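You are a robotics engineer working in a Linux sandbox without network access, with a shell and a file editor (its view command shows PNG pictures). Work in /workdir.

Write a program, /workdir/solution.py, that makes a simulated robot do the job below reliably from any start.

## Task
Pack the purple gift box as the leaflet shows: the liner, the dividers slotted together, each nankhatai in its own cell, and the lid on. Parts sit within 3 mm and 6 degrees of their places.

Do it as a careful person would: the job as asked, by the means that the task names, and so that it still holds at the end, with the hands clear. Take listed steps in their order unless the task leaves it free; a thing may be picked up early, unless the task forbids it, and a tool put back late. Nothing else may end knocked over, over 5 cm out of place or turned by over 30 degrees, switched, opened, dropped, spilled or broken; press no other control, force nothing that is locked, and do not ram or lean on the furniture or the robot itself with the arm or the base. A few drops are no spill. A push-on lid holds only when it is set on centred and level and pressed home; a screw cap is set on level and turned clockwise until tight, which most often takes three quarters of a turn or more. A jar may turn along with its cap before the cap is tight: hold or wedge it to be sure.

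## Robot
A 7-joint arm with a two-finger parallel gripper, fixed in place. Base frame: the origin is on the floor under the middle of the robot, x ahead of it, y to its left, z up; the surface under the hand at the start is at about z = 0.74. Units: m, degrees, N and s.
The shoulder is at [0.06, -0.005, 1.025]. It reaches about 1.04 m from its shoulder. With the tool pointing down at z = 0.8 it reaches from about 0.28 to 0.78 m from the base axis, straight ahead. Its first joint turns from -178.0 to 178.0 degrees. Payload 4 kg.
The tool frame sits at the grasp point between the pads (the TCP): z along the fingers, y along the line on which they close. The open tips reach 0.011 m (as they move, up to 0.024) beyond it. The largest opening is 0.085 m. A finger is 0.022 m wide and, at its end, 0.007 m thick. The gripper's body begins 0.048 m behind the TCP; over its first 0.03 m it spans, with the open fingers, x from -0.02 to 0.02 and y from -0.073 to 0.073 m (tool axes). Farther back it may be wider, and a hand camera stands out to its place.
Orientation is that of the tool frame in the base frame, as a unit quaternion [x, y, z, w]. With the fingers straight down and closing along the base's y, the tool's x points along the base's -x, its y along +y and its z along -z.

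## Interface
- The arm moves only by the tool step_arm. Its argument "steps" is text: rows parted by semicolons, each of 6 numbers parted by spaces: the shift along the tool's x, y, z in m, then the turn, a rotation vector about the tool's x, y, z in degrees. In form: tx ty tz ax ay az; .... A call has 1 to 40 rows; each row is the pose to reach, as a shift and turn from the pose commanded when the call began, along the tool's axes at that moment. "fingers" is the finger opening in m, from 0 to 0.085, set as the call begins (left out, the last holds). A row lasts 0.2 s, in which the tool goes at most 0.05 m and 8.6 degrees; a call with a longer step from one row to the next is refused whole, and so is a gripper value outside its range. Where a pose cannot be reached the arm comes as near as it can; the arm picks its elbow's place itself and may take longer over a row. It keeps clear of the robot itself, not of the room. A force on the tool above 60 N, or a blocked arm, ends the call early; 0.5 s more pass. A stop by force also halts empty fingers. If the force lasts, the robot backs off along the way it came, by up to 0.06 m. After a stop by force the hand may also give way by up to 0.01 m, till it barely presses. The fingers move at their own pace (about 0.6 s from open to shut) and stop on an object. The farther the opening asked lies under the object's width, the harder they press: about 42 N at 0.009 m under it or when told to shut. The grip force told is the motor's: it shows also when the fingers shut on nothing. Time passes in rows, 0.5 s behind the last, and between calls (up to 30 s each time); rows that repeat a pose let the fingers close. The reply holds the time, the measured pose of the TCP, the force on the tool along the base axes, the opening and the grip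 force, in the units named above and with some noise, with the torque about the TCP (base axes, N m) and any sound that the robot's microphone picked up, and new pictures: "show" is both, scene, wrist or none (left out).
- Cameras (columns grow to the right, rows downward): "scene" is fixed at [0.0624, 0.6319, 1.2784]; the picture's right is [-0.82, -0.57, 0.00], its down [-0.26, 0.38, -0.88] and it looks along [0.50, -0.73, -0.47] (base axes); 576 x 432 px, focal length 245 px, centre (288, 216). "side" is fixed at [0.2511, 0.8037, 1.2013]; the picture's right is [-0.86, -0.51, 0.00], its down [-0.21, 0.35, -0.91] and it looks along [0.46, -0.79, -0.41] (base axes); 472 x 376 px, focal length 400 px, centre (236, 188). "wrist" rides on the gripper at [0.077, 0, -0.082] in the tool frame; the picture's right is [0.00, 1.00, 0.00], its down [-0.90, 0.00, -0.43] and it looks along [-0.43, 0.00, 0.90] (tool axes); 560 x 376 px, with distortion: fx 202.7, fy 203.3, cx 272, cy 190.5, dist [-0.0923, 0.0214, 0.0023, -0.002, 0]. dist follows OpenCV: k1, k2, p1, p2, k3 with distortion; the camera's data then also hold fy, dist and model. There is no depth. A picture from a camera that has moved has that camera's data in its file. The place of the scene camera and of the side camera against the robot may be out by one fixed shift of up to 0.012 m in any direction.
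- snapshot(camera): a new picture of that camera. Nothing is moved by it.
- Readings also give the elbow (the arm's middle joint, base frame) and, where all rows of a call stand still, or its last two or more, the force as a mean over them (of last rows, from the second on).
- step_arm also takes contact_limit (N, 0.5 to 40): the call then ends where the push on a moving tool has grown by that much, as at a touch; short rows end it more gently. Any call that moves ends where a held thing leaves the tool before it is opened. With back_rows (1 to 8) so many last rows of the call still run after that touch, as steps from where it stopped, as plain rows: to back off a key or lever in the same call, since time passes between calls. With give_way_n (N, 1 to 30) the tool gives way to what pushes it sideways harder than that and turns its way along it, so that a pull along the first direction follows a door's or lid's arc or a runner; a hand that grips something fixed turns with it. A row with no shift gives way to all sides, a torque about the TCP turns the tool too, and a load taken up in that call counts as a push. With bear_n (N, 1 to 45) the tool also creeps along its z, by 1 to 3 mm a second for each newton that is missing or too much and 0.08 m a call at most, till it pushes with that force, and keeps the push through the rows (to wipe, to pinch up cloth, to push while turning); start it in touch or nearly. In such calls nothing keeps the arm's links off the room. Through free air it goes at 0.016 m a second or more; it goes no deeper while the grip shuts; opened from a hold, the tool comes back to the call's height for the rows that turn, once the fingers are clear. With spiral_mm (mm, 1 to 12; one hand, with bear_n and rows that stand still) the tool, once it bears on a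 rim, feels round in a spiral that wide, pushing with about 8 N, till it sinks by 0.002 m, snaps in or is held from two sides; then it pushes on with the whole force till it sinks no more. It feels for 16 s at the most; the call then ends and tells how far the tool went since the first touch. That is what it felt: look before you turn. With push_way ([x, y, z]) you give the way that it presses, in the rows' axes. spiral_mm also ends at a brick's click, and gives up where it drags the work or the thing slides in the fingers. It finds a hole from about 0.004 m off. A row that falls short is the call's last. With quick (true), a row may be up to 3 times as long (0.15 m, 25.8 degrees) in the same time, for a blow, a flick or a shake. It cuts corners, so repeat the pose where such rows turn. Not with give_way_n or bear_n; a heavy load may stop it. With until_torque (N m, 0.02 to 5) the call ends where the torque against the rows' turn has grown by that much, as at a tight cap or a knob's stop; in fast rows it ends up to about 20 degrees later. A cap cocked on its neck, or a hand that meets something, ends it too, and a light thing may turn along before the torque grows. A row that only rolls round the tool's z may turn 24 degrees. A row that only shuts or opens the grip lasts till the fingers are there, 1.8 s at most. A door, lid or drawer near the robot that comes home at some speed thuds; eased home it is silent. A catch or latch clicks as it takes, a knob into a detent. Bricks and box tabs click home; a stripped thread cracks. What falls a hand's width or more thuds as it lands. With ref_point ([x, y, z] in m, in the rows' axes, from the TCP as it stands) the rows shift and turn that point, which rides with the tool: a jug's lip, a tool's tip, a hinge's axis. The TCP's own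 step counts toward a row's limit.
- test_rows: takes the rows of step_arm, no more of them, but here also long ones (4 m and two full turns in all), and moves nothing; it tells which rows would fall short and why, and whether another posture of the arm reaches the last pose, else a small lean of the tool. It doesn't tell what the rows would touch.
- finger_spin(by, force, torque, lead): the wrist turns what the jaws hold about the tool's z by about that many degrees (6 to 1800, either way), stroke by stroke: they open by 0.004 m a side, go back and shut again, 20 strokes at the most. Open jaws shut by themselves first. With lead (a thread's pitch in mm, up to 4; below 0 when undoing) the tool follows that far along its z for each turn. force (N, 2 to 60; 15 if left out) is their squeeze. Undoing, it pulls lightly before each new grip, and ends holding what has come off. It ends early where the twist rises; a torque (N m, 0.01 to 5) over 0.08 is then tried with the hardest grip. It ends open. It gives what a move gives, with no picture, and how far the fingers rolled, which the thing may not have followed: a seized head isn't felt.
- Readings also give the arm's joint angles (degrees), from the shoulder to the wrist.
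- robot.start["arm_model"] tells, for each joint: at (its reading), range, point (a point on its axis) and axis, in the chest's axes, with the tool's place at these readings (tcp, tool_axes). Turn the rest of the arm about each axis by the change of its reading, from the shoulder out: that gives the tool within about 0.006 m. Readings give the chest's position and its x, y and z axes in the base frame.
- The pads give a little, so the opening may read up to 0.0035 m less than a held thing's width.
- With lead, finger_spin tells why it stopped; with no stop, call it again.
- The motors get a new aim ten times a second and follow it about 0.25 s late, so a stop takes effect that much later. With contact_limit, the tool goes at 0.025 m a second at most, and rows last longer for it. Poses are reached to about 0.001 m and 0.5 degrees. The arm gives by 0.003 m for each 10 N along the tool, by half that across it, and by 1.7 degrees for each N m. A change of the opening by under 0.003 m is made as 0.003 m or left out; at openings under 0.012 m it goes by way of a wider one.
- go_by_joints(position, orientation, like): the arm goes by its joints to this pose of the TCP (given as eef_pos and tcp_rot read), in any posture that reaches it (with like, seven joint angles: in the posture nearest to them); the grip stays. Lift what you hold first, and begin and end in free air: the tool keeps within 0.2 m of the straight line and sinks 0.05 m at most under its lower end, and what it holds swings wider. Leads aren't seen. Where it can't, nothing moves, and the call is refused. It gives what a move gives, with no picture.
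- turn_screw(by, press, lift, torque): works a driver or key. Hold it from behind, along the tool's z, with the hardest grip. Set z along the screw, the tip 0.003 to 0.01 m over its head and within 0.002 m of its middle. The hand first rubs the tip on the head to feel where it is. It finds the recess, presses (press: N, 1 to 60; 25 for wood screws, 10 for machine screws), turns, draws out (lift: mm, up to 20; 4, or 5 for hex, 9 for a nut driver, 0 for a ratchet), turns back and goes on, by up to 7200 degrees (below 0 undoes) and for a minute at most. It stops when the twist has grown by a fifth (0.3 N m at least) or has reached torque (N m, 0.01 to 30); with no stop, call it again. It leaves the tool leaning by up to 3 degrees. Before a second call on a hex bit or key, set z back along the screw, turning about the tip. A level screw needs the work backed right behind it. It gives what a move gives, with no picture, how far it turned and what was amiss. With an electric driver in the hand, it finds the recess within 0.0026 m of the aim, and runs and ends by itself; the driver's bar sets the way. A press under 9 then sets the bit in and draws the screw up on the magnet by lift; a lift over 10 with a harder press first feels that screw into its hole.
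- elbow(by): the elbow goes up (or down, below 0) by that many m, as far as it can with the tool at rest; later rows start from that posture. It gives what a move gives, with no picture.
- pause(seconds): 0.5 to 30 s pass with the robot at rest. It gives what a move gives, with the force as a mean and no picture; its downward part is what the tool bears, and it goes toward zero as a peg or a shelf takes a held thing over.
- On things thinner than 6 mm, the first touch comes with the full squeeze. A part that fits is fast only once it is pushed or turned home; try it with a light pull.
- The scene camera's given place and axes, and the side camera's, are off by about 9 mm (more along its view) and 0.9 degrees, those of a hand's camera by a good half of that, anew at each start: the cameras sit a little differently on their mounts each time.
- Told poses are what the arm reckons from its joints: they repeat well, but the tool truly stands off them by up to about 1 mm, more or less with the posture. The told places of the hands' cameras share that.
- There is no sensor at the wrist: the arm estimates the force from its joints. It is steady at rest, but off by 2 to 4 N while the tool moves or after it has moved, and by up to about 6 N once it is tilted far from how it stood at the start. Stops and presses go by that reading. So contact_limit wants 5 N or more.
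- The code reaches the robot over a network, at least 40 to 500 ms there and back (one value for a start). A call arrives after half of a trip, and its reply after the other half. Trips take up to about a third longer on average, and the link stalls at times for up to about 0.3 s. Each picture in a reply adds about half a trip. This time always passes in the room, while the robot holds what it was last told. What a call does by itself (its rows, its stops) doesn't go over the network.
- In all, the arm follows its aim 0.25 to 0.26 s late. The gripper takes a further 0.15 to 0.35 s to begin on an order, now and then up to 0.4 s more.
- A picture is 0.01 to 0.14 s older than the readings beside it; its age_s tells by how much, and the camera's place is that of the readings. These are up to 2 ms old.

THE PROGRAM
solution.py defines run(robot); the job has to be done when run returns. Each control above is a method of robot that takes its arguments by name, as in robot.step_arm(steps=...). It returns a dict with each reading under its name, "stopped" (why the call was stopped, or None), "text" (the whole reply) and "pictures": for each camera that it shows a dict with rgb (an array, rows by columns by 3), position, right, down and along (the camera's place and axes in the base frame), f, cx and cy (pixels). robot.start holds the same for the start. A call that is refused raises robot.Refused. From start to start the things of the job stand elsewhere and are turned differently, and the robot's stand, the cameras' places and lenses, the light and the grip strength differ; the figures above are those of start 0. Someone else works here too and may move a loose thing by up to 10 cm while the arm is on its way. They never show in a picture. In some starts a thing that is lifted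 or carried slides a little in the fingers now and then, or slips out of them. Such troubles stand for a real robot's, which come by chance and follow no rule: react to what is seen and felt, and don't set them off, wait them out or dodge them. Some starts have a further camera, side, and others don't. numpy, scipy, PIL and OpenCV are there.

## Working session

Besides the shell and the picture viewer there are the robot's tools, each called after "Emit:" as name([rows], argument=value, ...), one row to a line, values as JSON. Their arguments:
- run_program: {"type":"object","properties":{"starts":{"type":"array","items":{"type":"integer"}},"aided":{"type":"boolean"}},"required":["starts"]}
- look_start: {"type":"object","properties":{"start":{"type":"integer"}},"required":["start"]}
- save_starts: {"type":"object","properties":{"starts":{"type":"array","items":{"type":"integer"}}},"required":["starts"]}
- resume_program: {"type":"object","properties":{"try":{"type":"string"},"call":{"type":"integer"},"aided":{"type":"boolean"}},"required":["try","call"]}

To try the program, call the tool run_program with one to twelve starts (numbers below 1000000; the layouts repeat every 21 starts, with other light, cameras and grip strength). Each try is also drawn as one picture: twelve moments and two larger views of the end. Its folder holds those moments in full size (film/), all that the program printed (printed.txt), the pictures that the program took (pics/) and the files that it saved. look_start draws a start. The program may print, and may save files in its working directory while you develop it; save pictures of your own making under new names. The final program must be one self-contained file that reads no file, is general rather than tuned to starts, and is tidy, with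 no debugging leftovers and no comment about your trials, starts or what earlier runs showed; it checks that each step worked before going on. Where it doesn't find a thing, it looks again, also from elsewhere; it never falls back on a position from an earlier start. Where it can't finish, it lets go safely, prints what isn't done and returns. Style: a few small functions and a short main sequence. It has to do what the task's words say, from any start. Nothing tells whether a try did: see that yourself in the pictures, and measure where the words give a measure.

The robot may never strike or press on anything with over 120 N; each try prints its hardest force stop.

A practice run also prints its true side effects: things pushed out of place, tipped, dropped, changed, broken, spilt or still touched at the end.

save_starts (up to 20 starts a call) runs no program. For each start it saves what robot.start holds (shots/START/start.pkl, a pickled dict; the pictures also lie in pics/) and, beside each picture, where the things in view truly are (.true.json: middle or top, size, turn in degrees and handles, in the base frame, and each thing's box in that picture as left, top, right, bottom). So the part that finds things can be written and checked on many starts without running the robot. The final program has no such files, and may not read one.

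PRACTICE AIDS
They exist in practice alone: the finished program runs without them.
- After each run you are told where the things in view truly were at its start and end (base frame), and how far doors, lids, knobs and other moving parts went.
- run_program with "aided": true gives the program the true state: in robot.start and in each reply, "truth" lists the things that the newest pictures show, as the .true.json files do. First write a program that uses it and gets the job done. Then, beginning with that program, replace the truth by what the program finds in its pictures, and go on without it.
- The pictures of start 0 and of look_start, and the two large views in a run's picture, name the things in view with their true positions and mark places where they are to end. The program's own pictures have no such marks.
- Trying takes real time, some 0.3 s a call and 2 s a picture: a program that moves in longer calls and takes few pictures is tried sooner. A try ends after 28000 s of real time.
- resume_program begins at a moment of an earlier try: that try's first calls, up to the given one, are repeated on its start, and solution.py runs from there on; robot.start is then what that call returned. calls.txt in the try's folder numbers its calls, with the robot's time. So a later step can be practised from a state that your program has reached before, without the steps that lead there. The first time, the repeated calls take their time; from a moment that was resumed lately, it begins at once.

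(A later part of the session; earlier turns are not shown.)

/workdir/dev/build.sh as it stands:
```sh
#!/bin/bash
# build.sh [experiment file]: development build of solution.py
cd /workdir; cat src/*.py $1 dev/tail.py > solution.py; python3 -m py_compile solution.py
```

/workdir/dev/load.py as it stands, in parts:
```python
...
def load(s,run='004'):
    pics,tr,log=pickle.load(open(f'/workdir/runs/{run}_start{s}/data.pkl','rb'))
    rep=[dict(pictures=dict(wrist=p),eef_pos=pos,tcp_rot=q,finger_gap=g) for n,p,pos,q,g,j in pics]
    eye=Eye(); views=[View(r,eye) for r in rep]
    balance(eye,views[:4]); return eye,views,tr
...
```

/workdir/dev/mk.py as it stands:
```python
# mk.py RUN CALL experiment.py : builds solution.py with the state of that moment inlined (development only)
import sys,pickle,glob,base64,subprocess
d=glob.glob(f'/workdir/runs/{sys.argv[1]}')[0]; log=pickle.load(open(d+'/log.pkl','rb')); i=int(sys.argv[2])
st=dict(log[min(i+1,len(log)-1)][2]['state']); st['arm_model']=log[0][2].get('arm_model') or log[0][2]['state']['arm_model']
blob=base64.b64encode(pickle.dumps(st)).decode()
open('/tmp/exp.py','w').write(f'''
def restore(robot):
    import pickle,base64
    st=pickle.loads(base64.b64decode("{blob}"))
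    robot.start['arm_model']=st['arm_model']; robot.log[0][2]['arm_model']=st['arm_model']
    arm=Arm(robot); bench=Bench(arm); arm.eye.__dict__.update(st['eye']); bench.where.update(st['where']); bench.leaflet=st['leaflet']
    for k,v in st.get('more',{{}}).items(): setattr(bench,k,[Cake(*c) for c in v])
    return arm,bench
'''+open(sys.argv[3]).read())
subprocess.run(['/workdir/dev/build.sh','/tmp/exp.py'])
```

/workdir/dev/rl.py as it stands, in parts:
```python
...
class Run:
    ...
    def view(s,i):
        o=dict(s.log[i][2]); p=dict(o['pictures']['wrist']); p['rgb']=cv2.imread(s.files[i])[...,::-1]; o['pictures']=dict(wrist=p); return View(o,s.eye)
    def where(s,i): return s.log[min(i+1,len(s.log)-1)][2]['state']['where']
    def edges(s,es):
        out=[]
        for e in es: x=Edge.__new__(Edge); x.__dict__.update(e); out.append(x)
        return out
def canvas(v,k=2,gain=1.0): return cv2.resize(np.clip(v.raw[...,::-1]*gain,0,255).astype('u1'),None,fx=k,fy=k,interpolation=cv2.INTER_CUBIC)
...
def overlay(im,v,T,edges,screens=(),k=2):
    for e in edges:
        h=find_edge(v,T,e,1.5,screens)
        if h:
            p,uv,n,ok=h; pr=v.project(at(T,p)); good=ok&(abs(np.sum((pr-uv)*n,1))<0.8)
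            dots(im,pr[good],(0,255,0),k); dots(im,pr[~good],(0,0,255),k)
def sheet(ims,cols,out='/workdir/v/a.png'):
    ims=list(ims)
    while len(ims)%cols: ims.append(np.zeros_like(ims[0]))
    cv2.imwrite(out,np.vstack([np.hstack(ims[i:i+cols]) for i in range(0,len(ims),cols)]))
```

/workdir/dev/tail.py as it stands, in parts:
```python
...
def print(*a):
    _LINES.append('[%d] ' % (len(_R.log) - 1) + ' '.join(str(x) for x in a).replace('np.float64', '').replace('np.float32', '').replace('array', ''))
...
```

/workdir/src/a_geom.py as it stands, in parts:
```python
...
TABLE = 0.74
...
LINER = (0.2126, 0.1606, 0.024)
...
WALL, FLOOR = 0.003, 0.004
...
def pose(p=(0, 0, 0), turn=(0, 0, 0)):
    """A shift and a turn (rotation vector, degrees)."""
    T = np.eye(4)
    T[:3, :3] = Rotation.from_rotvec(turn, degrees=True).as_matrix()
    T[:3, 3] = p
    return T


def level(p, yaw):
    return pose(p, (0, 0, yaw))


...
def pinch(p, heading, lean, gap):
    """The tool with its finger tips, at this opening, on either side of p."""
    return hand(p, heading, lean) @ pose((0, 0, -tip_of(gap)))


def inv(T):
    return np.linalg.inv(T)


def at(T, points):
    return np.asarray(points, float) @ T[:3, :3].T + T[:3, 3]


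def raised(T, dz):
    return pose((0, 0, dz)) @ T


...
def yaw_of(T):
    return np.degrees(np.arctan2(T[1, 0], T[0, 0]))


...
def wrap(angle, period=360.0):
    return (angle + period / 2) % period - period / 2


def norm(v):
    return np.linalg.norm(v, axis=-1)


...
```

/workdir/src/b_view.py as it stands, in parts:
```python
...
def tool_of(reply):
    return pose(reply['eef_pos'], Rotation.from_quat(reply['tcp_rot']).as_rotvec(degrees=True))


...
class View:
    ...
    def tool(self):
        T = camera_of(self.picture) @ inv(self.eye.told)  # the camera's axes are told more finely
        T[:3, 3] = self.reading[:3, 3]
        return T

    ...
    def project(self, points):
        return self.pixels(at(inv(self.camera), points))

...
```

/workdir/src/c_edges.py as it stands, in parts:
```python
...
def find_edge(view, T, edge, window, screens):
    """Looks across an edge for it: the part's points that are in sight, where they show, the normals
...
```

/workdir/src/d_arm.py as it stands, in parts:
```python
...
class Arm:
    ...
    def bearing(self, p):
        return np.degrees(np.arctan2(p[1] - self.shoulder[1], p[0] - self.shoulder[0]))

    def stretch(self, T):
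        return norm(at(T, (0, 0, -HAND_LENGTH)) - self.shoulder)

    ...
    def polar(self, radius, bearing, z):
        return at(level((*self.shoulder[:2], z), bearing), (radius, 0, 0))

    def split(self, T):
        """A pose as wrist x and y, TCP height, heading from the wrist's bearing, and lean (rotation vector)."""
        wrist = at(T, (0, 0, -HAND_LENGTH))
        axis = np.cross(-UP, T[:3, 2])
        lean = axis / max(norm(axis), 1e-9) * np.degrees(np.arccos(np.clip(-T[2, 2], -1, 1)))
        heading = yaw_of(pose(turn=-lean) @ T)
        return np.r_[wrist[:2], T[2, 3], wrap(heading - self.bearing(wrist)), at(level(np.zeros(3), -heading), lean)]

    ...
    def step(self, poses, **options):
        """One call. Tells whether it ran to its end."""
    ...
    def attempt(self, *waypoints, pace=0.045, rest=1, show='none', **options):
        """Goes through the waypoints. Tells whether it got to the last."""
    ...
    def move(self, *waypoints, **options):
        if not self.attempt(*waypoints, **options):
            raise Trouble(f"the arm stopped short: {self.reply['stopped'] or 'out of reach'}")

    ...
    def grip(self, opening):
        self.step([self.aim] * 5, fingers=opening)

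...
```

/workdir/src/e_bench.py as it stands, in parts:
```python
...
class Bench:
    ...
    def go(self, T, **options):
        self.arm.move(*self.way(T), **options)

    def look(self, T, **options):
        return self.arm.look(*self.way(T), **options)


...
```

```bash
cd /workdir && cut -c1-250 runs/014_start42/notes.txt
```

```text
[2] down gap 0.0257 0.1 [ 0.1   -0.1   -0.605] [0.9, -0.5, 1.8] [0.98, -0.54, 1.8]
[3] 0.022 gap 0.0215 0.1 [ 0.    -0.1   -0.305] [-0.3, -0.3, 0.4] [0.15, -0.29, 0.63]
[4] 0.019 gap 0.0185 0.0 [ 0.3   -0.2   -0.205] [0.8, 0.3, 1.7] [0.54, 0.19, 1.54]
[5] 0.016 gap 0.0158 1.8 [0.2   0.1   1.195] [1.8, -0.4, 4.9] [1.48, -0.35, 4.18]
[6] 0.013 gap 0.0129 2.0 [ 0.9   -0.1    1.895] [0.5, 0.1, 4.2] [0.58, 0.1, 4.22]
[7] up gap 0.0119 0.1 [ 0.     0.2   19.995] [-0.1, -0.1, 0.6] [-0.04, -0.19, 0.61]
[7] {'name': 'short divider', 'centre': [0.538, -0.283, 0.741], 'size': [0.153, 0.002, 0.018], 'yaw': -120.0, 'tilt': 90, 'foot_top_z': [0.74, 0.742]}
[9] down gap 0.0264 0.9 [-0.1    0.4   -0.505] [-1.0, 0.8, 7.2] [-1.16, 0.94, 7.21]
[10] 0.022 gap 0.0215 0.8 [-0.2    0.6   -0.305] [-1.8, 1.7, 8.8] [-1.68, 1.51, 8.41]
[11] 0.019 gap 0.0188 0.3 [-0.1    0.6   -0.205] [-1.3, 1.9, 8.0] [-1.36, 1.83, 8.04]
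[12] 0.016 gap 0.0165 3.9 [0.5   0.1   0.695] [-1.0, 2.3, 9.7] [-1.2, 2.22, 9.14]
[13]    STOP stopped in row 1: the held thing left the tool; the commanded pose is now the measured one | 
[13] 0.013 gap 0.0129 0.2 [ 1.2   -0.7    1.595] [0.9, -0.5, 2.3] [0.23, 1.5, 9.99]
[14] up gap 0.0125 0.1 [ 0.5   -0.3   19.195] [1.7, 0.4, -0.3] [1.33, 0.3, -0.2]
[14] {'name': 'short divider', 'centre': [0.54, -0.284, 0.741], 'size': [0.153, 0.002, 0.018], 'yaw': -119.0, 'tilt': 90, 'foot_top_z': [0.74, 0.742]}
[16] gap 0.0125 0.1 [-10.0, 76.2, 31.6, 97.6, -22.1, -97.8, 62.0]
[17] {'name': 'short divider', 'centre': [0.54, -0.284, 0.741], 'size': [0.153, 0.002, 0.018], 'yaw': -119.0, 'tilt': 90, 'foot_top_z': [0.74, 0.742]} [ 0.001 -0.137 -0.271]
[18] gap 0.0 36.0
[19] {'name': 'short divider', 'centre': [0.54, -0.284, 0.741], 'size': [0.153, 0.002, 0.018], 'yaw': -119.0, 'tilt': 90, 'foot_top_z': [0.74, 0.742]} [-0.001 -0.     0.173]
```

```bash
cd /workdir && cat > dev/e4.py <<'E'
def tr(arm,name,p):
    ts=[t for t in arm.reply.get('truth',[]) if name in t['name']]
    return min(ts,key=lambda t:norm(np.array(t['centre'])-p)) if ts else None
def run(robot):
    arm,bench=restore(robot)
    spot=np.array((0.55,-0.29,TABLE)); b=arm.bearing(spot)
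    c=np.array((0.5405,-0.2845)); h=60
    G=pinch((*c[:2],TABLE),h,0,0.018)
    def show(s):
        t=tr(arm,'short',spot); print(s,'gap',arm.gap,arm.reply['finger_force'],(arm.tool[:3,3]-G[:3,3])*1e3,arm.reply['wrist_force'],t and (t['centre'],t['tilt'],t['foot_top_z']))
    for g in (0.0178,0.017,0.0162,0.015):
        arm.move(raised(G,0.005),fingers=0.024); arm.move(raised(G,-0.003),pace=0.002,rest=3)
        arm.step([arm.aim]*5,fingers=g,show='wrist'); show(g)
        arm.look(raised(G,0.015),pace=0.002); show('up')
        arm.move(raised(G,0.002),pace=0.004)
E
python3 dev/mk.py 011_start42 24 dev/e4.py
```

```text
(no output)
```

Emit:
resume_program(try="012_start42", call=35, aided=true)

```text
start 42: the program ran to its end; ended at 134 s after 20 calls; force stops 0; side effects: none; picture: runs/015_start42/film.png
truly, at the start (base frame, m): gift box middle [0.728, -0.001, 0.748], turned -85.0 degrees; gold liner middle [0.55, -0.29, 0.752], turned -87.0 degrees; long divider middle [0.608, -0.007, 0.755], turned -90.0 degrees; long divider middle [0.582, -0.007, 0.755], turned -90.0 degrees; short divider middle [0.556, -0.007, 0.755], turned -90.0 degrees; short divider middle [0.53, -0.006, 0.755], turned -90.0 degrees; short divider middle [0.504, -0.006, 0.755], turned -90.0 degrees; pistachio nankhatai middle [0.98, 0.367, 0.754], turned 56.0 degrees; pistachio nankhatai middle [0.677, 0.327, 0.758], turned 120.0 degrees; pistachio nankhatai middle [0.761, 0.335, 0.758], turned -176.0 degrees; pistachio nankhatai middle [0.639, 0.432, 0.754], turned -171.0 degrees; rose nankhatai middle [0.584, 0.26, 0.758], turned -90.0 degrees; rose nankhatai middle [0.652, 0.26, 0.758], turned -90.0 degrees; rose nankhatai middle [0.728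, 0.173, 0.758], turned -35.0 degrees; rose nankhatai middle [0.889, 0.313, 0.754], turned -59.0 degrees; cocoa nankhatai middle [0.58, 0.334, 0.758], turned 20.0 degrees
truly, at the end (base frame, m): gift box middle [0.728, -0.001, 0.748], turned -86.0 degrees; gold liner middle [0.728, -0.001, 0.756], turned -85.0 degrees; long divider middle [0.607, -0.007, 0.755], turned -90.0 degrees; long divider middle [0.581, -0.007, 0.755], turned -90.0 degrees; short divider middle [0.538, -0.283, 0.741], turned -120.0 degrees; short divider middle [0.529, -0.006, 0.755], turned -90.0 degrees; short divider middle [0.503, -0.006, 0.755], turned -90.0 degrees; pistachio nankhatai middle [0.98, 0.367, 0.754], turned 56.0 degrees; pistachio nankhatai middle [0.677, 0.327, 0.758], turned 120.0 degrees; pistachio nankhatai middle [0.761, 0.335, 0.758], turned -176.0 degrees; pistachio nankhatai middle [0.639, 0.432, 0.754], turned -171.0 degrees; rose nankhatai middle [0.584, 0.26, 0.758], turned -90.0 degrees; rose nankhatai middle [0.652, 0.26, 0.758], turned -90.0 degrees; rose nankhatai middle [0.728, 0.173, 0.758], turned -35.0 degrees; rose nankhatai middle [0.889, 0.313, 0.754], turned -59.0 degrees; cocoa nankhatai middle [0.58, 0.334, 0.758], turned 20.0 degrees
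```

```bash
cd /workdir && cut -c1-250 runs/015_start42/notes.txt; cat > /tmp/c.py <<'E'
exec(open('/workdir/dev/rl.py').read())
r=Run('015_start42'); ims=[canvas(r.view(c),4,1.6)[4*180:4*320,4*222:4*322] for c in sorted(r.files)[1:]]
sheet(ims,4)
E
python3 /tmp/c.py
```

```text
[3] 0.0178 gap 0.0175 0.1 [ 1.    -0.2   -0.205] [0.5, 0.1, 6.0] ([0.541, -0.285, 0.741], 90, [0.74, 0.742])
[4] up gap 0.0175 0.1 [-0.2    0.    15.195] [1.9, 0.5, -0.1] ([0.54, -0.284, 0.741], 90, [0.74, 0.742])
[8] 0.017 gap 0.0158 0.9 [ 0.8   -0.5    1.095] [0.3, -0.4, 8.3] ([0.541, -0.285, 0.741], 92, [0.74, 0.743])
[9] up gap 0.0155 0.0 [-0.2    0.    15.495] [0.4, -0.9, -0.7] ([0.54, -0.284, 0.741], 90, [0.74, 0.742])
[13] 0.0162 gap 0.0168 0.0 [ 1.4   -0.4    1.195] [0.3, -0.4, 5.9] ([0.54, -0.284, 0.741], 91, [0.74, 0.742])
[14] up gap 0.0165 0.0 [ 0.2    0.1   14.995] [0.1, 0.5, -0.2] ([0.538, -0.283, 0.741], 90, [0.74, 0.742])
[18] 0.015 gap 0.0149 0.7 [ 1.5   -0.4    1.595] [-0.4, 0.2, 7.7] ([0.54, -0.284, 0.741], 91, [0.74, 0.742])
[19] up gap 0.0149 0.0 [ 0.2    0.5   15.095] [1.2, -0.3, -0.8] ([0.538, -0.283, 0.741], 90, [0.74, 0.742])
```

View /workdir/v/a.png

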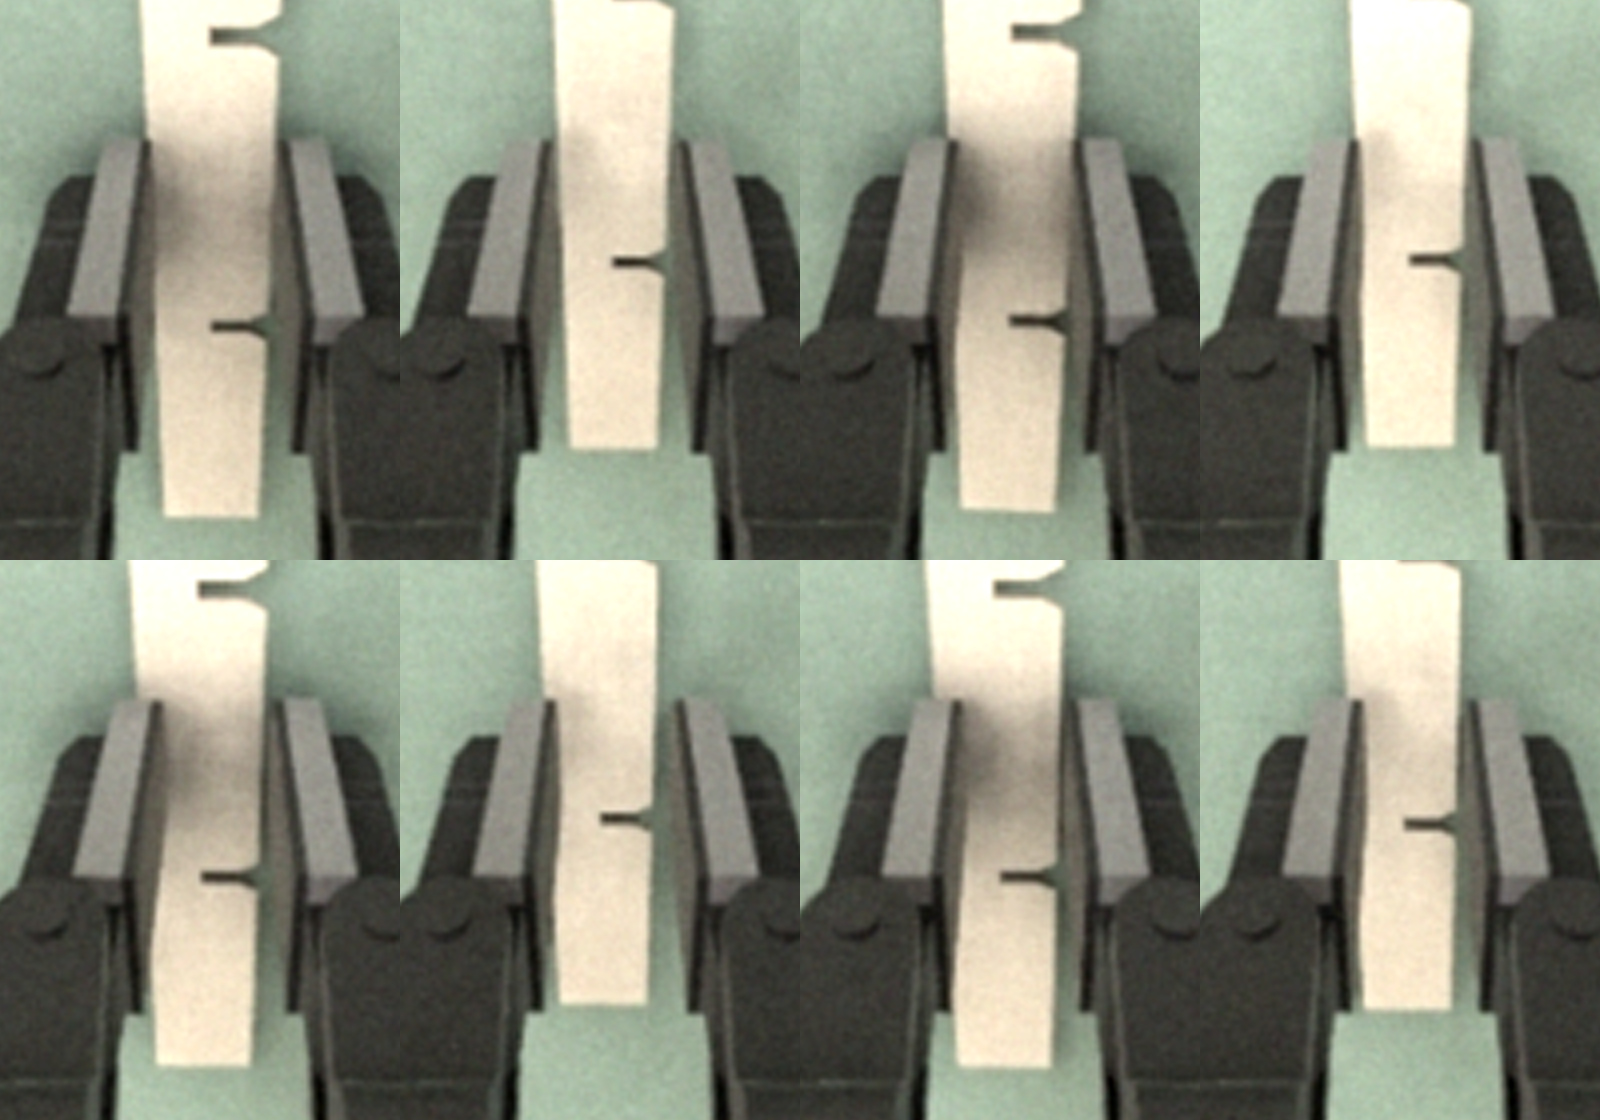

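```bash
cd /workdir && cat > dev/e4.py <<'E'
def tr(arm,name,p):
    ts=[t for t in arm.reply.get('truth',[]) if name in t['name']]
    return min(ts,key=lambda t:norm(np.array(t['centre'])-p)) if ts else None
def run(robot):
    arm,bench=restore(robot)
    spot=np.array((0.55,-0.29,TABLE)); b=arm.bearing(spot)
    c=np.array((0.5405,-0.2845)); h=60
    def show(s):
        t=tr(arm,'short',spot); print(s,'gap',arm.gap,arm.reply['finger_force'],(inv(G)@arm.tool)[:3,3]*1e3,arm.reply['wrist_force'],t and (t['centre'],t['tilt'],t['foot_top_z']))
    for h,lean,depth,g in ((60,0,0.012,0.015),(60,30,0.004,0.015),(-120,0,0.004,0.015)):
        G=pinch((*c[:2],TABLE+0.011*np.sin(np.radians(lean))),h,lean,0.018)
        arm.move(raised(G,0.02),fingers=0.026); arm.move(raised(G,0.005)); arm.move(raised(G,-depth),pace=0.002,rest=3); show('down')
        arm.step([arm.aim]*5,fingers=g,show='wrist'); show(g)
        arm.attempt(raised(G,0.015),pace=0.004,rest=2,show='wrist'); show('up')
        arm.attempt(raised(G,0.002),pace=0.004); arm.grip(0.026); arm.move(raised(G,0.02))
    rim=bench.where['rim']
    for depth in (0.001,0.002,0.003,0.004):
        G=rim@pinch((0,(LINER[1]-WALL)/2,LINER[2]-depth),180,0,0.003)
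        bench.go(raised(G,0.01),fingers=0.014); arm.move(G,pace=0.003); show('wall'); arm.grip(0.0); show(depth); arm.grip(0.014)
E
python3 dev/mk.py 011_start42 24 dev/e4.py
```

```text
(no output)
```

Emit:
resume_program(try="012_start42", call=35, aided=true)

```text
start 42: the program ran to its end; ended at 167 s after 40 calls; force stops 0; side effects: none; picture: runs/016_start42/film.png
truly, at the start (base frame, m): gift box middle [0.728, -0.001, 0.748], turned -85.0 degrees; gold liner middle [0.55, -0.29, 0.752], turned -87.0 degrees; long divider middle [0.608, -0.007, 0.755], turned -90.0 degrees; long divider middle [0.582, -0.007, 0.755], turned -90.0 degrees; short divider middle [0.556, -0.007, 0.755], turned -90.0 degrees; short divider middle [0.53, -0.006, 0.755], turned -90.0 degrees; short divider middle [0.504, -0.006, 0.755], turned -90.0 degrees; pistachio nankhatai middle [0.98, 0.367, 0.754], turned 56.0 degrees; pistachio nankhatai middle [0.677, 0.327, 0.758], turned 120.0 degrees; pistachio nankhatai middle [0.761, 0.335, 0.758], turned -176.0 degrees; pistachio nankhatai middle [0.639, 0.432, 0.754], turned -171.0 degrees; rose nankhatai middle [0.584, 0.26, 0.758], turned -90.0 degrees; rose nankhatai middle [0.652, 0.26, 0.758], turned -90.0 degrees; rose nankhatai middle [0.728, 0.173, 0.758], turned -35.0 degrees; rose nankhatai middle [0.889, 0.313, 0.754], turned -59.0 degrees; cocoa nankhatai middle [0.58, 0.334, 0.758], turned 20.0 degrees
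truly, at the end (base frame, m): gift box middle [0.73, 0.0, 0.748], turned -85.0 degrees; gold liner middle [0.73, 0.0, 0.756], turned -85.0 degrees; long divider middle [0.607, -0.007, 0.755], turned -90.0 degrees; long divider middle [0.581, -0.007, 0.755], turned -90.0 degrees; short divider middle [0.539, -0.284, 0.741], turned -120.0 degrees; short divider middle [0.529, -0.006, 0.755], turned -90.0 degrees; short divider middle [0.503, -0.006, 0.755], turned -90.0 degrees; pistachio nankhatai middle [0.98, 0.367, 0.754], turned 56.0 degrees; pistachio nankhatai middle [0.677, 0.327, 0.758], turned 120.0 degrees; pistachio nankhatai middle [0.761, 0.335, 0.758], turned -176.0 degrees; pistachio nankhatai middle [0.639, 0.432, 0.754], turned -171.0 degrees; rose nankhatai middle [0.584, 0.26, 0.758], turned -90.0 degrees; rose nankhatai middle [0.652, 0.26, 0.758], turned -90.0 degrees; rose nankhatai middle [0.728, 0.173, 0.758], turned -35.0 degrees; rose nankhatai middle [0.889, 0.313, 0.754], turned -59.0 degrees; cocoa nankhatai middle [0.58, 0.334, 0.758], turned 20.0 degrees
```

```bash
cd /workdir && cut -c1-250 runs/016_start42/notes.txt; sed -i 's/015_start42/016_start42/; s/sheet(ims,4)/sheet(ims,6)/; s/,4,1.6)\[4\*180:4\*320,4\*222:4\*322\]/,3,1.6)[3*180:3*320,3*232:3*312]/' /tmp/c.py; python3 /tmp/c.py
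```

```text
[3] down gap 0.0264 2.2 [-0.196  0.46   0.705] [-4.0, 1.0, 18.5] ([0.541, -0.285, 0.741], 90, [0.74, 0.742])
[4] 0.015 gap 0.0165 8.2 [0.04  0.67  0.205] [-4.4, 0.5, 21.1] ([0.54, -0.285, 0.741], 91, [0.74, 0.742])
[5]    STOP stopped in row 6: the held thing left the tool; the commanded pose is now the measured one | 
[5] up gap 0.0145 0.0 [ -0.546  -0.146 -10.195] [-0.4, 0.1, -0.9] ([0.539, -0.283, 0.741], 90, [0.74, 0.742])
[11] down gap 0.0264 0.1 [0.22  0.04  0.284] [-1.8, 0.7, 9.8] ([0.539, -0.284, 0.741], 90, [0.74, 0.742])
[12] 0.015 gap 0.0182 10.4 [ 0.139  0.377 -0.341] [-1.1, 1.0, 9.8] ([0.54, -0.284, 0.741], 90, [0.74, 0.742])
[13] up gap 0.0182 10.8 [  7.452   0.204 -13.208] [-0.6, 0.6, 1.8] ([0.54, -0.285, 0.756], 90, [0.755, 0.757])
[19] down gap 0.0261 0.2 [ 0.133 -0.77   0.705] [-1.7, 0.4, 6.3] ([0.54, -0.284, 0.741], 90, [0.74, 0.742])
[20] 0.015 gap 0.0149 4.3 [-0.107 -1.786 -1.095] [1.1, 0.1, 7.6] ([0.541, -0.285, 0.742], 95, [0.74, 0.744])
[21]    STOP stopped in row 4: the held thing left the tool; the commanded pose is now the measured one | 
[21] up gap 0.0139 0.1 [ -0.177  -0.706 -11.295] [0.6, 0.7, 0.0] ([0.539, -0.284, 0.741], 90, [0.74, 0.742])
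[26] wall gap 0.0139 0.1 [-0.156  0.509  0.306] [1.1, -0.7, 0.2] ([0.539, -0.284, 0.741], 90, [0.74, 0.742])
[27] 0.001 gap 0.0 34.1 [-0.348  0.393 -0.494] [0.7, 0.1, 0.7] ([0.539, -0.284, 0.741], 90, [0.74, 0.742])
[30] wall gap 0.0139 0.1 [ 0.482  0.059 -1.694] [-0.2, -0.5, 3.4] ([0.539, -0.284, 0.741], 90, [0.74, 0.742])
[31] 0.002 gap 0.0 33.9 [ 0.255 -0.862 -1.394] [1.6, 0.0, 2.5] ([0.539, -0.284, 0.741], 90, [0.74, 0.742])
[34] wall gap 0.0139 0.1 [-0.259 -0.703 -2.394] [0.6, 0.1, 4.9] ([0.539, -0.284, 0.741], 90, [0.74, 0.742])
[35] 0.003 gap 0.0 33.9 [-0.02  -1.185 -2.094] [1.4, 0.6, 4.0] ([0.539, -0.284, 0.741], 90, [0.74, 0.742])
[38] wall gap 0.0139 0.0 [ 0.422 -0.448 -3.394] [0.1, -1.4, 4.4] ([0.539, -0.284, 0.741], 90, [0.74, 0.742])
[39] 0.004 gap 0.0 34.6 [-0.61  -1.333 -3.194] [1.8, -0.5, 4.4] ([0.539, -0.284, 0.741], 90, [0.74, 0.742])
```

View /workdir/v/a.png

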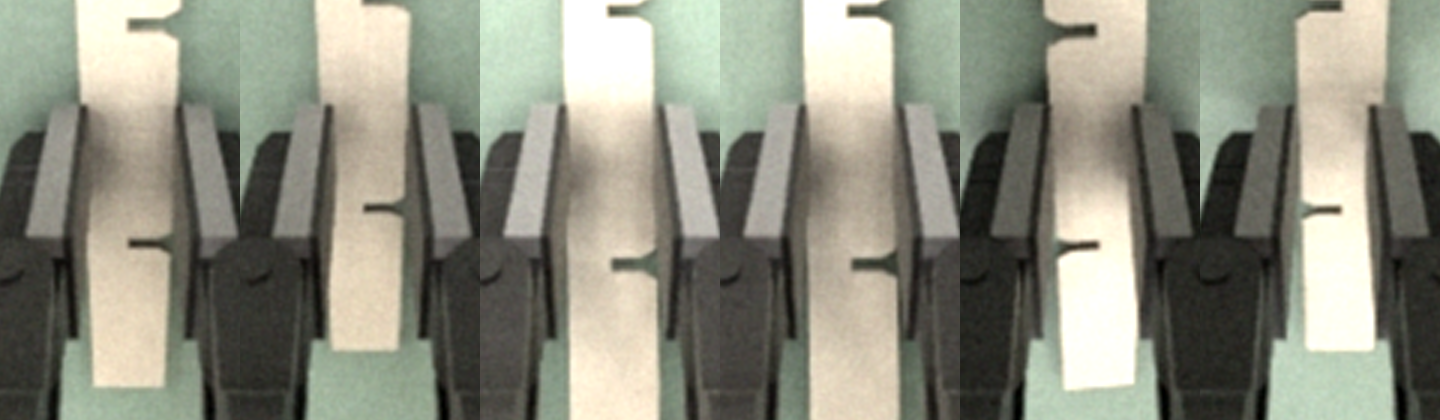

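```bash
cd /workdir && cat > dev/e4.py <<'E'
def tr(arm,name,p):
    ts=[t for t in arm.reply.get('truth',[]) if name in t['name']]
    return min(ts,key=lambda t:norm(np.array(t['centre'])-p)) if ts else None
def run(robot):
    arm,bench=restore(robot)
    spot=np.array((0.55,-0.29,TABLE)); b=arm.bearing(spot)
    c=np.array((0.5405,-0.2845)); h=60; lean=40
    def show(s):
        t=tr(arm,'short',arm.tool[:3,3]); print(s,'gap',arm.gap,arm.reply['finger_force'],arm.reply['wrist_force'],t and (at(inv(arm.tool),t['centre'])*1e3,t['tilt'],t['yaw'],t['foot_top_z']),arm.reply['joint angles'])
    G=pinch((*c[:2],TABLE),h,lean,0.018)@pose((0.011,0,0))
    arm.move(raised(G,0.02),fingers=0.026); arm.move(raised(G,0.005)); arm.move(raised(G,-0.002),pace=0.002,rest=3); show('down')
    arm.step([arm.aim]*5,fingers=0.0155,show='wrist'); show('shut')
    arm.attempt(raised(G,0.02),pace=0.005,rest=2,show='wrist'); show('up')
    arm.move(raised(G,0.12))
    card=level((*c,TABLE),h); held=inv(G)@card
    C=level(arm.polar(0.74,b,0.96),b+90)@pose(turn=(-115,0,0))
    F=C@inv(held); print(arm.split(F),arm.stretch(F),F[:3,2])
    arm.move(F,show='both',rest=3); show('rolled')
    arm.step([arm.aim]*6,fingers=0.024,show='both'); show('open')
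    arm.step([arm.aim]*5,fingers=0.0,show='both'); show('shut')
    arm.look(raised(G,0.12)); show('back')
E
python3 dev/mk.py 011_start42 24 dev/e4.py
```

```text
(no output)
```

Emit:
resume_program(try="012_start42", call=35, aided=true)

```text
start 42: the program ran to its end; ended at 109 s after 7 calls; force stops 0; side effects: gift short is still touched; picture: runs/017_start42/film.png
truly, at the start (base frame, m): gift box middle [0.728, -0.001, 0.748], turned -85.0 degrees; gold liner middle [0.55, -0.29, 0.752], turned -87.0 degrees; long divider middle [0.608, -0.007, 0.755], turned -90.0 degrees; long divider middle [0.582, -0.007, 0.755], turned -90.0 degrees; short divider middle [0.556, -0.007, 0.755], turned -90.0 degrees; short divider middle [0.53, -0.006, 0.755], turned -90.0 degrees; short divider middle [0.504, -0.006, 0.755], turned -90.0 degrees; pistachio nankhatai middle [0.98, 0.367, 0.754], turned 56.0 degrees; pistachio nankhatai middle [0.677, 0.327, 0.758], turned 120.0 degrees; pistachio nankhatai middle [0.761, 0.335, 0.758], turned -176.0 degrees; pistachio nankhatai middle [0.639, 0.432, 0.754], turned -171.0 degrees; rose nankhatai middle [0.584, 0.26, 0.758], turned -90.0 degrees; rose nankhatai middle [0.652, 0.26, 0.758], turned -90.0 degrees; rose nankhatai middle [0.728, 0.173, 0.758], turned -35.0 degrees; rose nankhatai middle [0.889, 0.313, 0.754], turned -59.0 degrees; cocoa nankhatai middle [0.58, 0.334, 0.758], turned 20.0 degrees
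truly, at the end (base frame, m): gift box middle [0.728, -0.001, 0.748], turned -86.0 degrees; gold liner middle [0.728, -0.001, 0.756], turned -85.0 degrees; long divider middle [0.607, -0.007, 0.755], turned -90.0 degrees; long divider middle [0.581, -0.007, 0.755], turned -90.0 degrees; short divider middle [0.718, -0.389, 0.953], turned -122.0 degrees; short divider middle [0.529, -0.006, 0.755], turned -90.0 degrees; short divider middle [0.503, -0.006, 0.755], turned -90.0 degrees; pistachio nankhatai middle [0.98, 0.367, 0.754], turned 56.0 degrees; pistachio nankhatai middle [0.677, 0.327, 0.758], turned 120.0 degrees; pistachio nankhatai middle [0.761, 0.335, 0.758], turned -176.0 degrees; pistachio nankhatai middle [0.639, 0.432, 0.754], turned -171.0 degrees; rose nankhatai middle [0.584, 0.26, 0.758], turned -90.0 degrees; rose nankhatai middle [0.652, 0.26, 0.758], turned -90.0 degrees; rose nankhatai middle [0.728, 0.173, 0.758], turned -35.0 degrees; rose nankhatai middle [0.889, 0.313, 0.754], turned -59.0 degrees; cocoa nankhatai middle [0.58, 0.334, 0.758], turned 20.0 degrees
```

```bash
cd /workdir && cut -c1-250 runs/017_start42/notes.txt; cat > /tmp/c.py <<'E'
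exec(open('/workdir/dev/rl.py').read())
r=Run(sys.argv[1]); ims=[canvas(r.view(c),1,1.2)[:,130:420] for c in sorted(r.files)[1:]]
sheet(ims,6)
E
python3 /tmp/c.py 017_start42
```

```text
[3] down gap 0.0257 0.1 [-0.8, -0.7, 7.2] (([-10.924,   0.927,  23.38 ]), 90, -120.0, [0.74, 0.742]) [-72.9, 73.3, -49.8, 70.7, 10.3, 60.2, 101.3]
[4] shut gap 0.0182 8.4 [-0.6, -0.8, 7.0] (([-10.986,  -0.809,  23.679]), 90, -120.0, [0.74, 0.742]) [-72.7, 73.1, -49.7, 70.6, 10.4, 60.2, 101.1]
[5] up gap 0.0182 6.9 [0.3, -0.5, 1.7] (([-10.591,  -0.459,  24.539]), 90, -120.0, [0.759, 0.761]) [-72.9, 71.2, -50.2, 70.8, 9.7, 61.6, 100.3]
[6] [   0.391   -0.436    0.949  171.866 -104.305   31.264    0.   ] 0.5701507056499593 [0.924 0.205 0.324]
[7]    STOP None | 
CRASH File "solution.py", line 1158, in run | try: _run(_R) | File "solution.py", line 1119, in run | arm.move(F,show='both',rest=3); show('rolled') | File "solution.py", line 546, in move | raise Trouble(f"the arm stopped short: {self.reply['stopped
```

View /workdir/v/a.png

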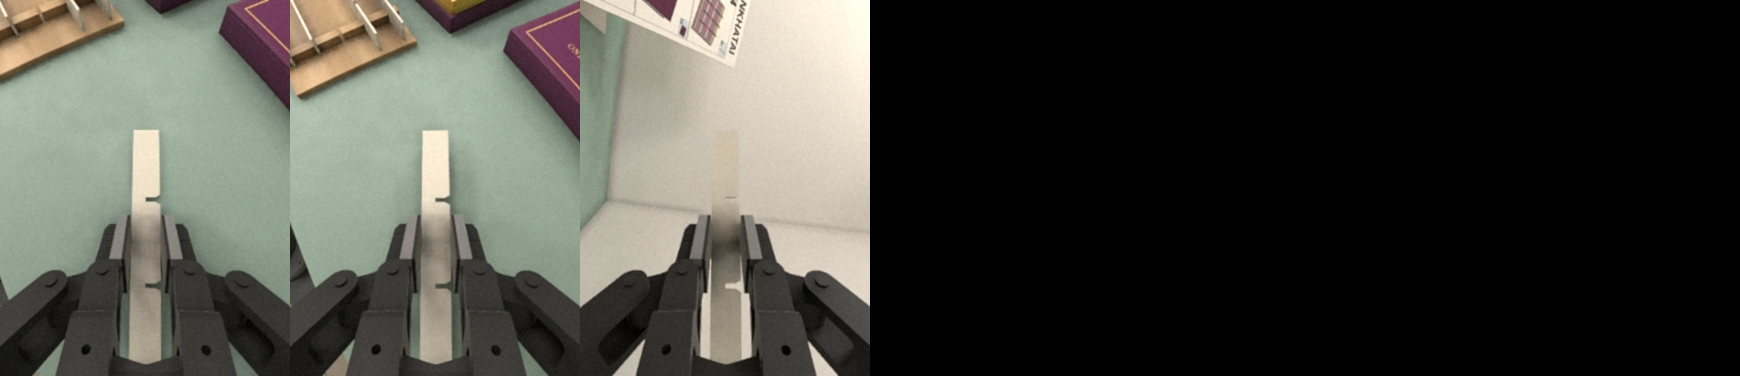

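```bash
cd /workdir && cat > dev/e4.py <<'E'
def tr(arm,name,p):
    ts=[t for t in arm.reply.get('truth',[]) if name in t['name']]
    return min(ts,key=lambda t:norm(np.array(t['centre'])-p)) if ts else None
def run(robot):
    arm,bench=restore(robot)
    spot=np.array((0.55,-0.29,TABLE)); b=arm.bearing(spot)
    c=np.array((0.5405,-0.2845)); h=60; lean=40
    def show(s):
        t=tr(arm,'short',arm.tool[:3,3]); print(s,'gap',arm.gap,arm.reply['finger_force'],arm.reply['wrist_force'],t and (at(inv(arm.tool),t['centre'])*1e3,t['tilt'],t['yaw'],t['foot_top_z']),arm.reply['joint angles'])
    G=pinch((*c[:2],TABLE),h,lean,0.018)@pose((0.011,0,0))
    card=level((*c,TABLE),h); held=inv(G)@card
    R=pose(turn=(-115,0,0))@inv(held)
    F=level(arm.polar(0.72,b,0.95),b-np.degrees(np.arctan2(R[1,2],R[0,2])))@R; print(arm.split(F),arm.split(arm.aim),arm.stretch(F),F[:3,2])
    arm.move(F,show='both',rest=3); show('rolled')
    arm.step([arm.aim]*6,fingers=0.024,show='both'); show('open')
    arm.step([arm.aim]*5,fingers=0.0,show='both'); show('shut')
    arm.look(raised(G,0.12)); show('back')
E
python3 dev/mk.py 011_start42 24 dev/e4.py
```

```text
(no output)
```

Emit:
resume_program(try="017_start42", call=41, aided=true)

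```text
start 42: the program ran to its end; ended at 118 s after 4 calls; force stops 0; side effects: gift short is still touched; picture: runs/018_start42/film.png
truly, at the start (base frame, m): gift box middle [0.728, -0.001, 0.748], turned -85.0 degrees; gold liner middle [0.55, -0.29, 0.752], turned -87.0 degrees; long divider middle [0.608, -0.007, 0.755], turned -90.0 degrees; long divider middle [0.582, -0.007, 0.755], turned -90.0 degrees; short divider middle [0.556, -0.007, 0.755], turned -90.0 degrees; short divider middle [0.53, -0.006, 0.755], turned -90.0 degrees; short divider middle [0.504, -0.006, 0.755], turned -90.0 degrees; pistachio nankhatai middle [0.98, 0.367, 0.754], turned 56.0 degrees; pistachio nankhatai middle [0.677, 0.327, 0.758], turned 120.0 degrees; pistachio nankhatai middle [0.761, 0.335, 0.758], turned -176.0 degrees; pistachio nankhatai middle [0.639, 0.432, 0.754], turned -171.0 degrees; rose nankhatai middle [0.584, 0.26, 0.758], turned -90.0 degrees; rose nankhatai middle [0.652, 0.26, 0.758], turned -90.0 degrees; rose nankhatai middle [0.728, 0.173, 0.758], turned -35.0 degrees; rose nankhatai middle [0.889, 0.313, 0.754], turned -59.0 degrees; cocoa nankhatai middle [0.58, 0.334, 0.758], turned 20.0 degrees
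truly, at the end (base frame, m): gift box middle [0.728, -0.001, 0.748], turned -86.0 degrees; gold liner middle [0.728, -0.001, 0.756], turned -85.0 degrees; long divider middle [0.607, -0.007, 0.755], turned -90.0 degrees; long divider middle [0.581, -0.007, 0.755], turned -90.0 degrees; short divider middle [0.54, -0.285, 0.886], turned -120.0 degrees; short divider middle [0.529, -0.006, 0.755], turned -90.0 degrees; short divider middle [0.503, -0.006, 0.755], turned -90.0 degrees; pistachio nankhatai middle [0.98, 0.367, 0.754], turned 56.0 degrees; pistachio nankhatai middle [0.677, 0.327, 0.758], turned 120.0 degrees; pistachio nankhatai middle [0.761, 0.335, 0.758], turned -176.0 degrees; pistachio nankhatai middle [0.639, 0.432, 0.754], turned -171.0 degrees; rose nankhatai middle [0.584, 0.26, 0.758], turned -90.0 degrees; rose nankhatai middle [0.652, 0.26, 0.758], turned -90.0 degrees; rose nankhatai middle [0.728, 0.173, 0.758], turned -35.0 degrees; rose nankhatai middle [0.889, 0.313, 0.754], turned -59.0 degrees; cocoa nankhatai middle [0.58, 0.334, 0.758], turned 20.0 degrees
```

```bash
cd /workdir && cut -c1-250 runs/018_start42/notes.txt; python3 /tmp/c.py 018_start42
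```

```text
[0] [   0.417   -0.2      0.939  105.194 -104.305   31.264    0.   ] [  0.438  -0.464   0.886 110.808   0.111 -39.946   0.   ] 0.4454755437130782 [ 0.817 -0.477  0.324]
[1] rolled gap 0.0182 5.5 [-3.1, -1.7, 0.6] (([-8.994,  0.283, 24.18 ]), 155, -163.0, [0.941, 0.959]) [-55.3, 81.9, -36.7, 105.3, 26.3, -99.3, 143.0]
[2] open gap 0.0241 0.1 [-3.1, -1.7, 0.7] (([  7.22 , -10.881,   3.801]), 65, -159.0, [0.922, 0.935]) [-55.3, 81.9, -36.7, 105.3, 26.3, -99.3, 143.0]
[3] shut gap 0.002 36.7 [-3.3, -1.6, 0.5] (([ 7.053, -0.077,  4.291]), 65, -159.0, [0.932, 0.946]) [-55.3, 81.9, -36.7, 105.3, 26.3, -99.3, 143.0]
[4] back gap 0.002 37.0 [0.7, -0.3, 2.3] (([ 5.247, -0.748,  4.409]), 176, -120.0, [0.872, 0.901]) [-68.0, 57.1, -36.8, 69.2, -9.3, 69.9, 107.0]
```

View /workdir/v/a.png

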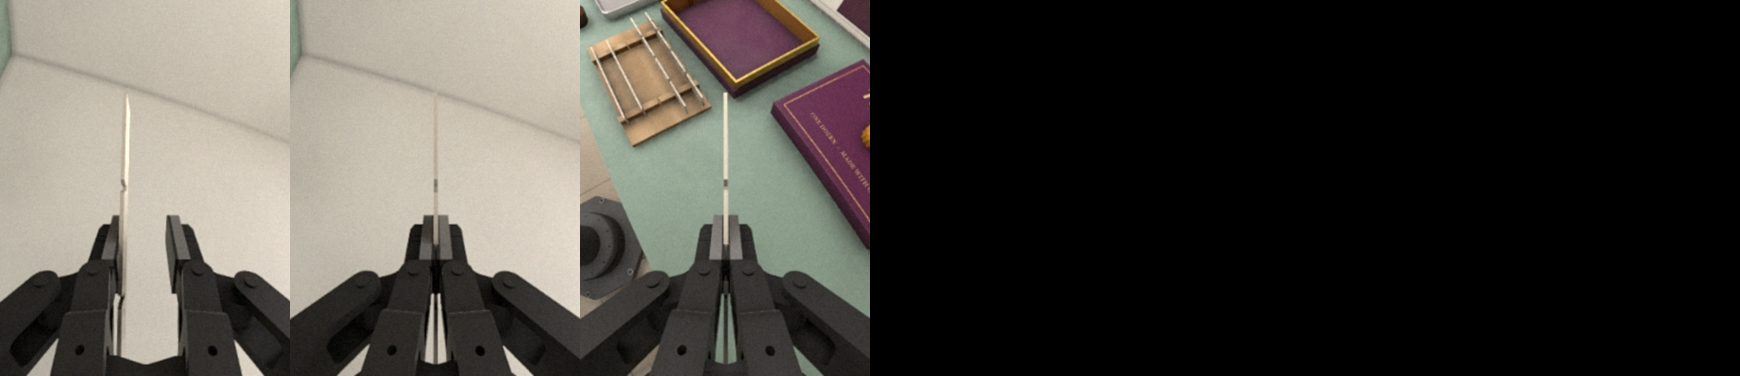

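```bash
cd /workdir && cat > dev/inhand.py <<'E'
exec(open('/workdir/dev/rl.py').read())
for d in sorted(glob.glob(f'/workdir/runs/{sys.argv[1]}*')):
    l=pickle.load(open(d+'/log.pkl','rb')); print(d[14:]); land=[]
    for i,(n,k,o) in enumerate(l):
        if 'truth' not in o or 'wrist' not in o['pictures']: continue
        T=tool_of(o)
        if o['finger_force']>15 and 0.0015<o['finger_gap']<0.004:
            t=max((t for t in o['truth'] if ('divider' if o['finger_gap']<0.0024 else 'liner') in t['name']),key=lambda t:-norm(np.array(t['centre'])-T[:3,3]+(0,0,0.02)))
            p=at(inv(T),t['centre'])*1e3
            if t['tilt'] or ('div' in t['name'] and (abs(p[0])>1.2 or abs(p[2]-20.2)>1.2)): print('  ',i,t['name'],p.round(1),'tilt',t['tilt'],'F',o['finger_force'])
    o=[x[2] for x in l if x[2].get('truth') and any('liner' in t['name'] for t in x[2]['truth'])]
    o=max(o[::-1][:12],key=lambda o:sum('nank' in t['name'] for t in o['truth']))
    g=[t for t in o['truth'] if 'liner' in t['name']][0]; yaw=yaw_of(l[-1][2]['state']['where']['rim']); R=level(g['centre'],yaw)
    for t in o['truth']:
        p=at(inv(R),t['centre'])*1e3
        if 'nank' in t['name'] and abs(p[0])<105 and abs(p[1])<80: land.append((round(float(wrap(p[0]-26,52)),1),round(float(wrap(p[1],52)),1)))
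    print('  landed',land)
E
python3 dev/inhand.py 011; grep '^\[\(8[3-9]\|9[0-9]\|10[0-2]\)\]' runs/011_start56/notes.txt | cut -c1-150 | head -14; grep -h landed runs/011*/notes.txt | sed 's/.*\] \[\(.*\) 28. *\]/\1/' | grep -v landed | tr -s ' ' | tr '\n' ';'
```

```text
011_start42
   31 long divider [ 0.1  0.7 19.9] tilt 1 F 37.8
   50 long divider [ 0.9  0.4 18.8] tilt 0 F 37.9
  landed [(2.1, 2.2), (-1.3, 1.2), (1.3, -1.2), (5.5, 2.7), (-0.2, 1.2), (0.2, -1.2), (-0.2, -0.1), (-13.0, 25.0)]
011_start45
   21 gold liner [  0.3 -78.9  19.6] tilt 2 F 19.0
   31 long divider [-0.7  0.3 22.7] tilt 0 F 18.3
   35 long divider [-0.4 -0.4 22.6] tilt 0 F 18.2
  landed [(-2.2, 0.3), (-1.2, -0.2), (25.8, 0.8), (0.2, 1.2), (0.0, -0.3), (-0.2, 0.6), (-1.0, -0.7), (1.2, 0.4), (6.8, 0.3)]
011_start51
   30 long divider [-0.2  0.1 21.8] tilt 0 F 20.4
   34 long divider [-0.1  0.5 22.4] tilt 0 F 20.8
   59 short divider [-1.2 -0.3 22.6] tilt 0 F 20.8
   62 short divider [-1.6  0.2 22.4] tilt 0 F 20.0
   85 short divider [-2.3 -0.5 22.5] tilt 0 F 20.1
   88 short divider [-3.   0.4 22.8] tilt 0 F 20.2
  landed [(0.8, -0.4), (1.0, -1.2), (0.2, 0.3), (-0.1, 0.2), (1.0, -0.4)]
011_start56
   21 gold liner [ -4.  -78.4  24. ] tilt 1 F 27.2
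   75 short divider [-0.5 -0.3 22.5] tilt 1 F 26.7
   79 short divider [-0.6 -0.5 22.5] tilt 1 F 26.9
   97 short divider [-0.8  0.  20.8] tilt 3 F 27.0
  landed [(0.9, -1.4), (2.0, -0.6), (0.2, -0.0), (-0.2, -0.4)]
[83]    divider 0.9767221 (([ 0.637, -0.175,  0.746]), (134.0))
[83]    grip 22.1 [((0.606), ([-30.,   0.,   0.,   0.])), ((0.677), ([39., -0.,  0.,  0.]))]
[84]    take short divider 1.00 [-0.608  0.789 -0.   ] [ 0.637 -0.176  0.746] 133.80572553128178
[87]    gap 0.0019 26.4
[89]    held 1.00 [-1.458 -0.119 -0.   ] [ 0.    -0.    -0.323]
[89]    track rim 1.00 [ 0.265 -0.263  0.   ] 0.05
[96]    settle 5 [[0.24, -0.04], [0.24, -0.03], [0.42, -0.24], [0.42, -0.23]]
[97]   down 0.0005 True [-0.5, -1.8, 3.0] [[-1.22, 0.55, 4.55], [-1.24, 0.83, 2.68]]
[97]    held 1.00 [-2.23  -0.032 -0.   ] [ 0.    -0.    -0.009]
[100]    track rim 1.00 [-0.391 -0.05   0.   ] 0.14
[100]    placed [('1.00', [0.0, -0.2], '-0.59')]
[100] [('p', [0.489, -0.059, 0.74]), ('p', [0.396, 0.232, 0.74]), ('p', [0.537, 0.253, 0.744]), ('r', [0.525, 0.115, 0.744]), ('r', [0.621, 0.211, 0.7
[100] == pistachio [-0.078  0.052  0.   ]
[101]    cake [0.396 0.232 0.74 ] [0.397 0.23  0.74 ] ((0.99999994), (1.0)) 0.894599 [0.397 0.231 0.768]
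-0.02 -0.249; 0.04 0.498;-0.539 -0.458; 0.249 -0.02 ;-0.06 -0.748; 0.02 0.249; 0.768 0.189;-0.209 0.518;-0.289 -0.479;-0.509 -0.491; 1.035 1.73 ; 0.259 0.495;-0.255 -0.245;-0.25 0.004; 0.75 -0.013; 0. -0.; 0.246 -0.254;-0.004 -0.25 ; 0.004 0.25 ; 0.236 -0.263; 0.25 -0.013; 0.21 -0.762; 0.499 -0.027; 1.721 -0.591; 0.486 -0.276; 0.237 -0.263;-1.091 -1.695; 0.044 -1.06 ; 1.258 -0.478;-0.383 0.691;-0.044 1.06 ;-0.368 0.338; 0.184 -0.169;-0.89 0.14;
```

```bash
cd /workdir && cat > /tmp/c2.py <<'E'
exec(open('/workdir/dev/rl.py').read())
ims=[]
for name,c in (('011_start56',84),('011_start56',89),('011_start56',97),('011_start56',75),('011_start51',44),('011_start45',31)):
    r=Run(name); v=r.view(c); k=3; im=canvas(v,k,1.3)
    for call,T0,T,sh,es,slack,screens in r.fits:
        if call==c and len(es)==3: overlay(im,v,T,r.edges(es)[:2],screens,k); print(name,c,(inv(T0)@T)[:3,3]*1e3,[ (lambda h: h and (h[3][0],np.sum((v.project(at(T,h[0]))-h[1])*h[2],1)[0].round(2)))(find_edge(v,T,e,3,())) for e in r.edges(es)[:2]])
    ims.append(im[:,k*232:k*312])
sheet(ims,6)
E
python3 /tmp/c2.py
```

```text
011_start56 84 [-0.608  0.789 -0.   ] [(np.True_, np.float64(-0.03)), (np.True_, np.float64(-0.07))]
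011_start56 89 [-1.458 -0.119 -0.   ] [(np.True_, np.float64(0.0)), None]
011_start56 97 [-2.23  -0.032 -0.   ] [(np.True_, np.float64(0.01)), None]
011_start56 75 [-0.048  0.209  0.   ] [(np.True_, np.float64(0.0)), None]
011_start51 44 [-0.028  1.048  0.   ] [(np.True_, np.float64(0.0)), None]
011_start45 31 [-0.149  0.392  0.   ] [(np.True_, np.float64(0.0)), None]
```

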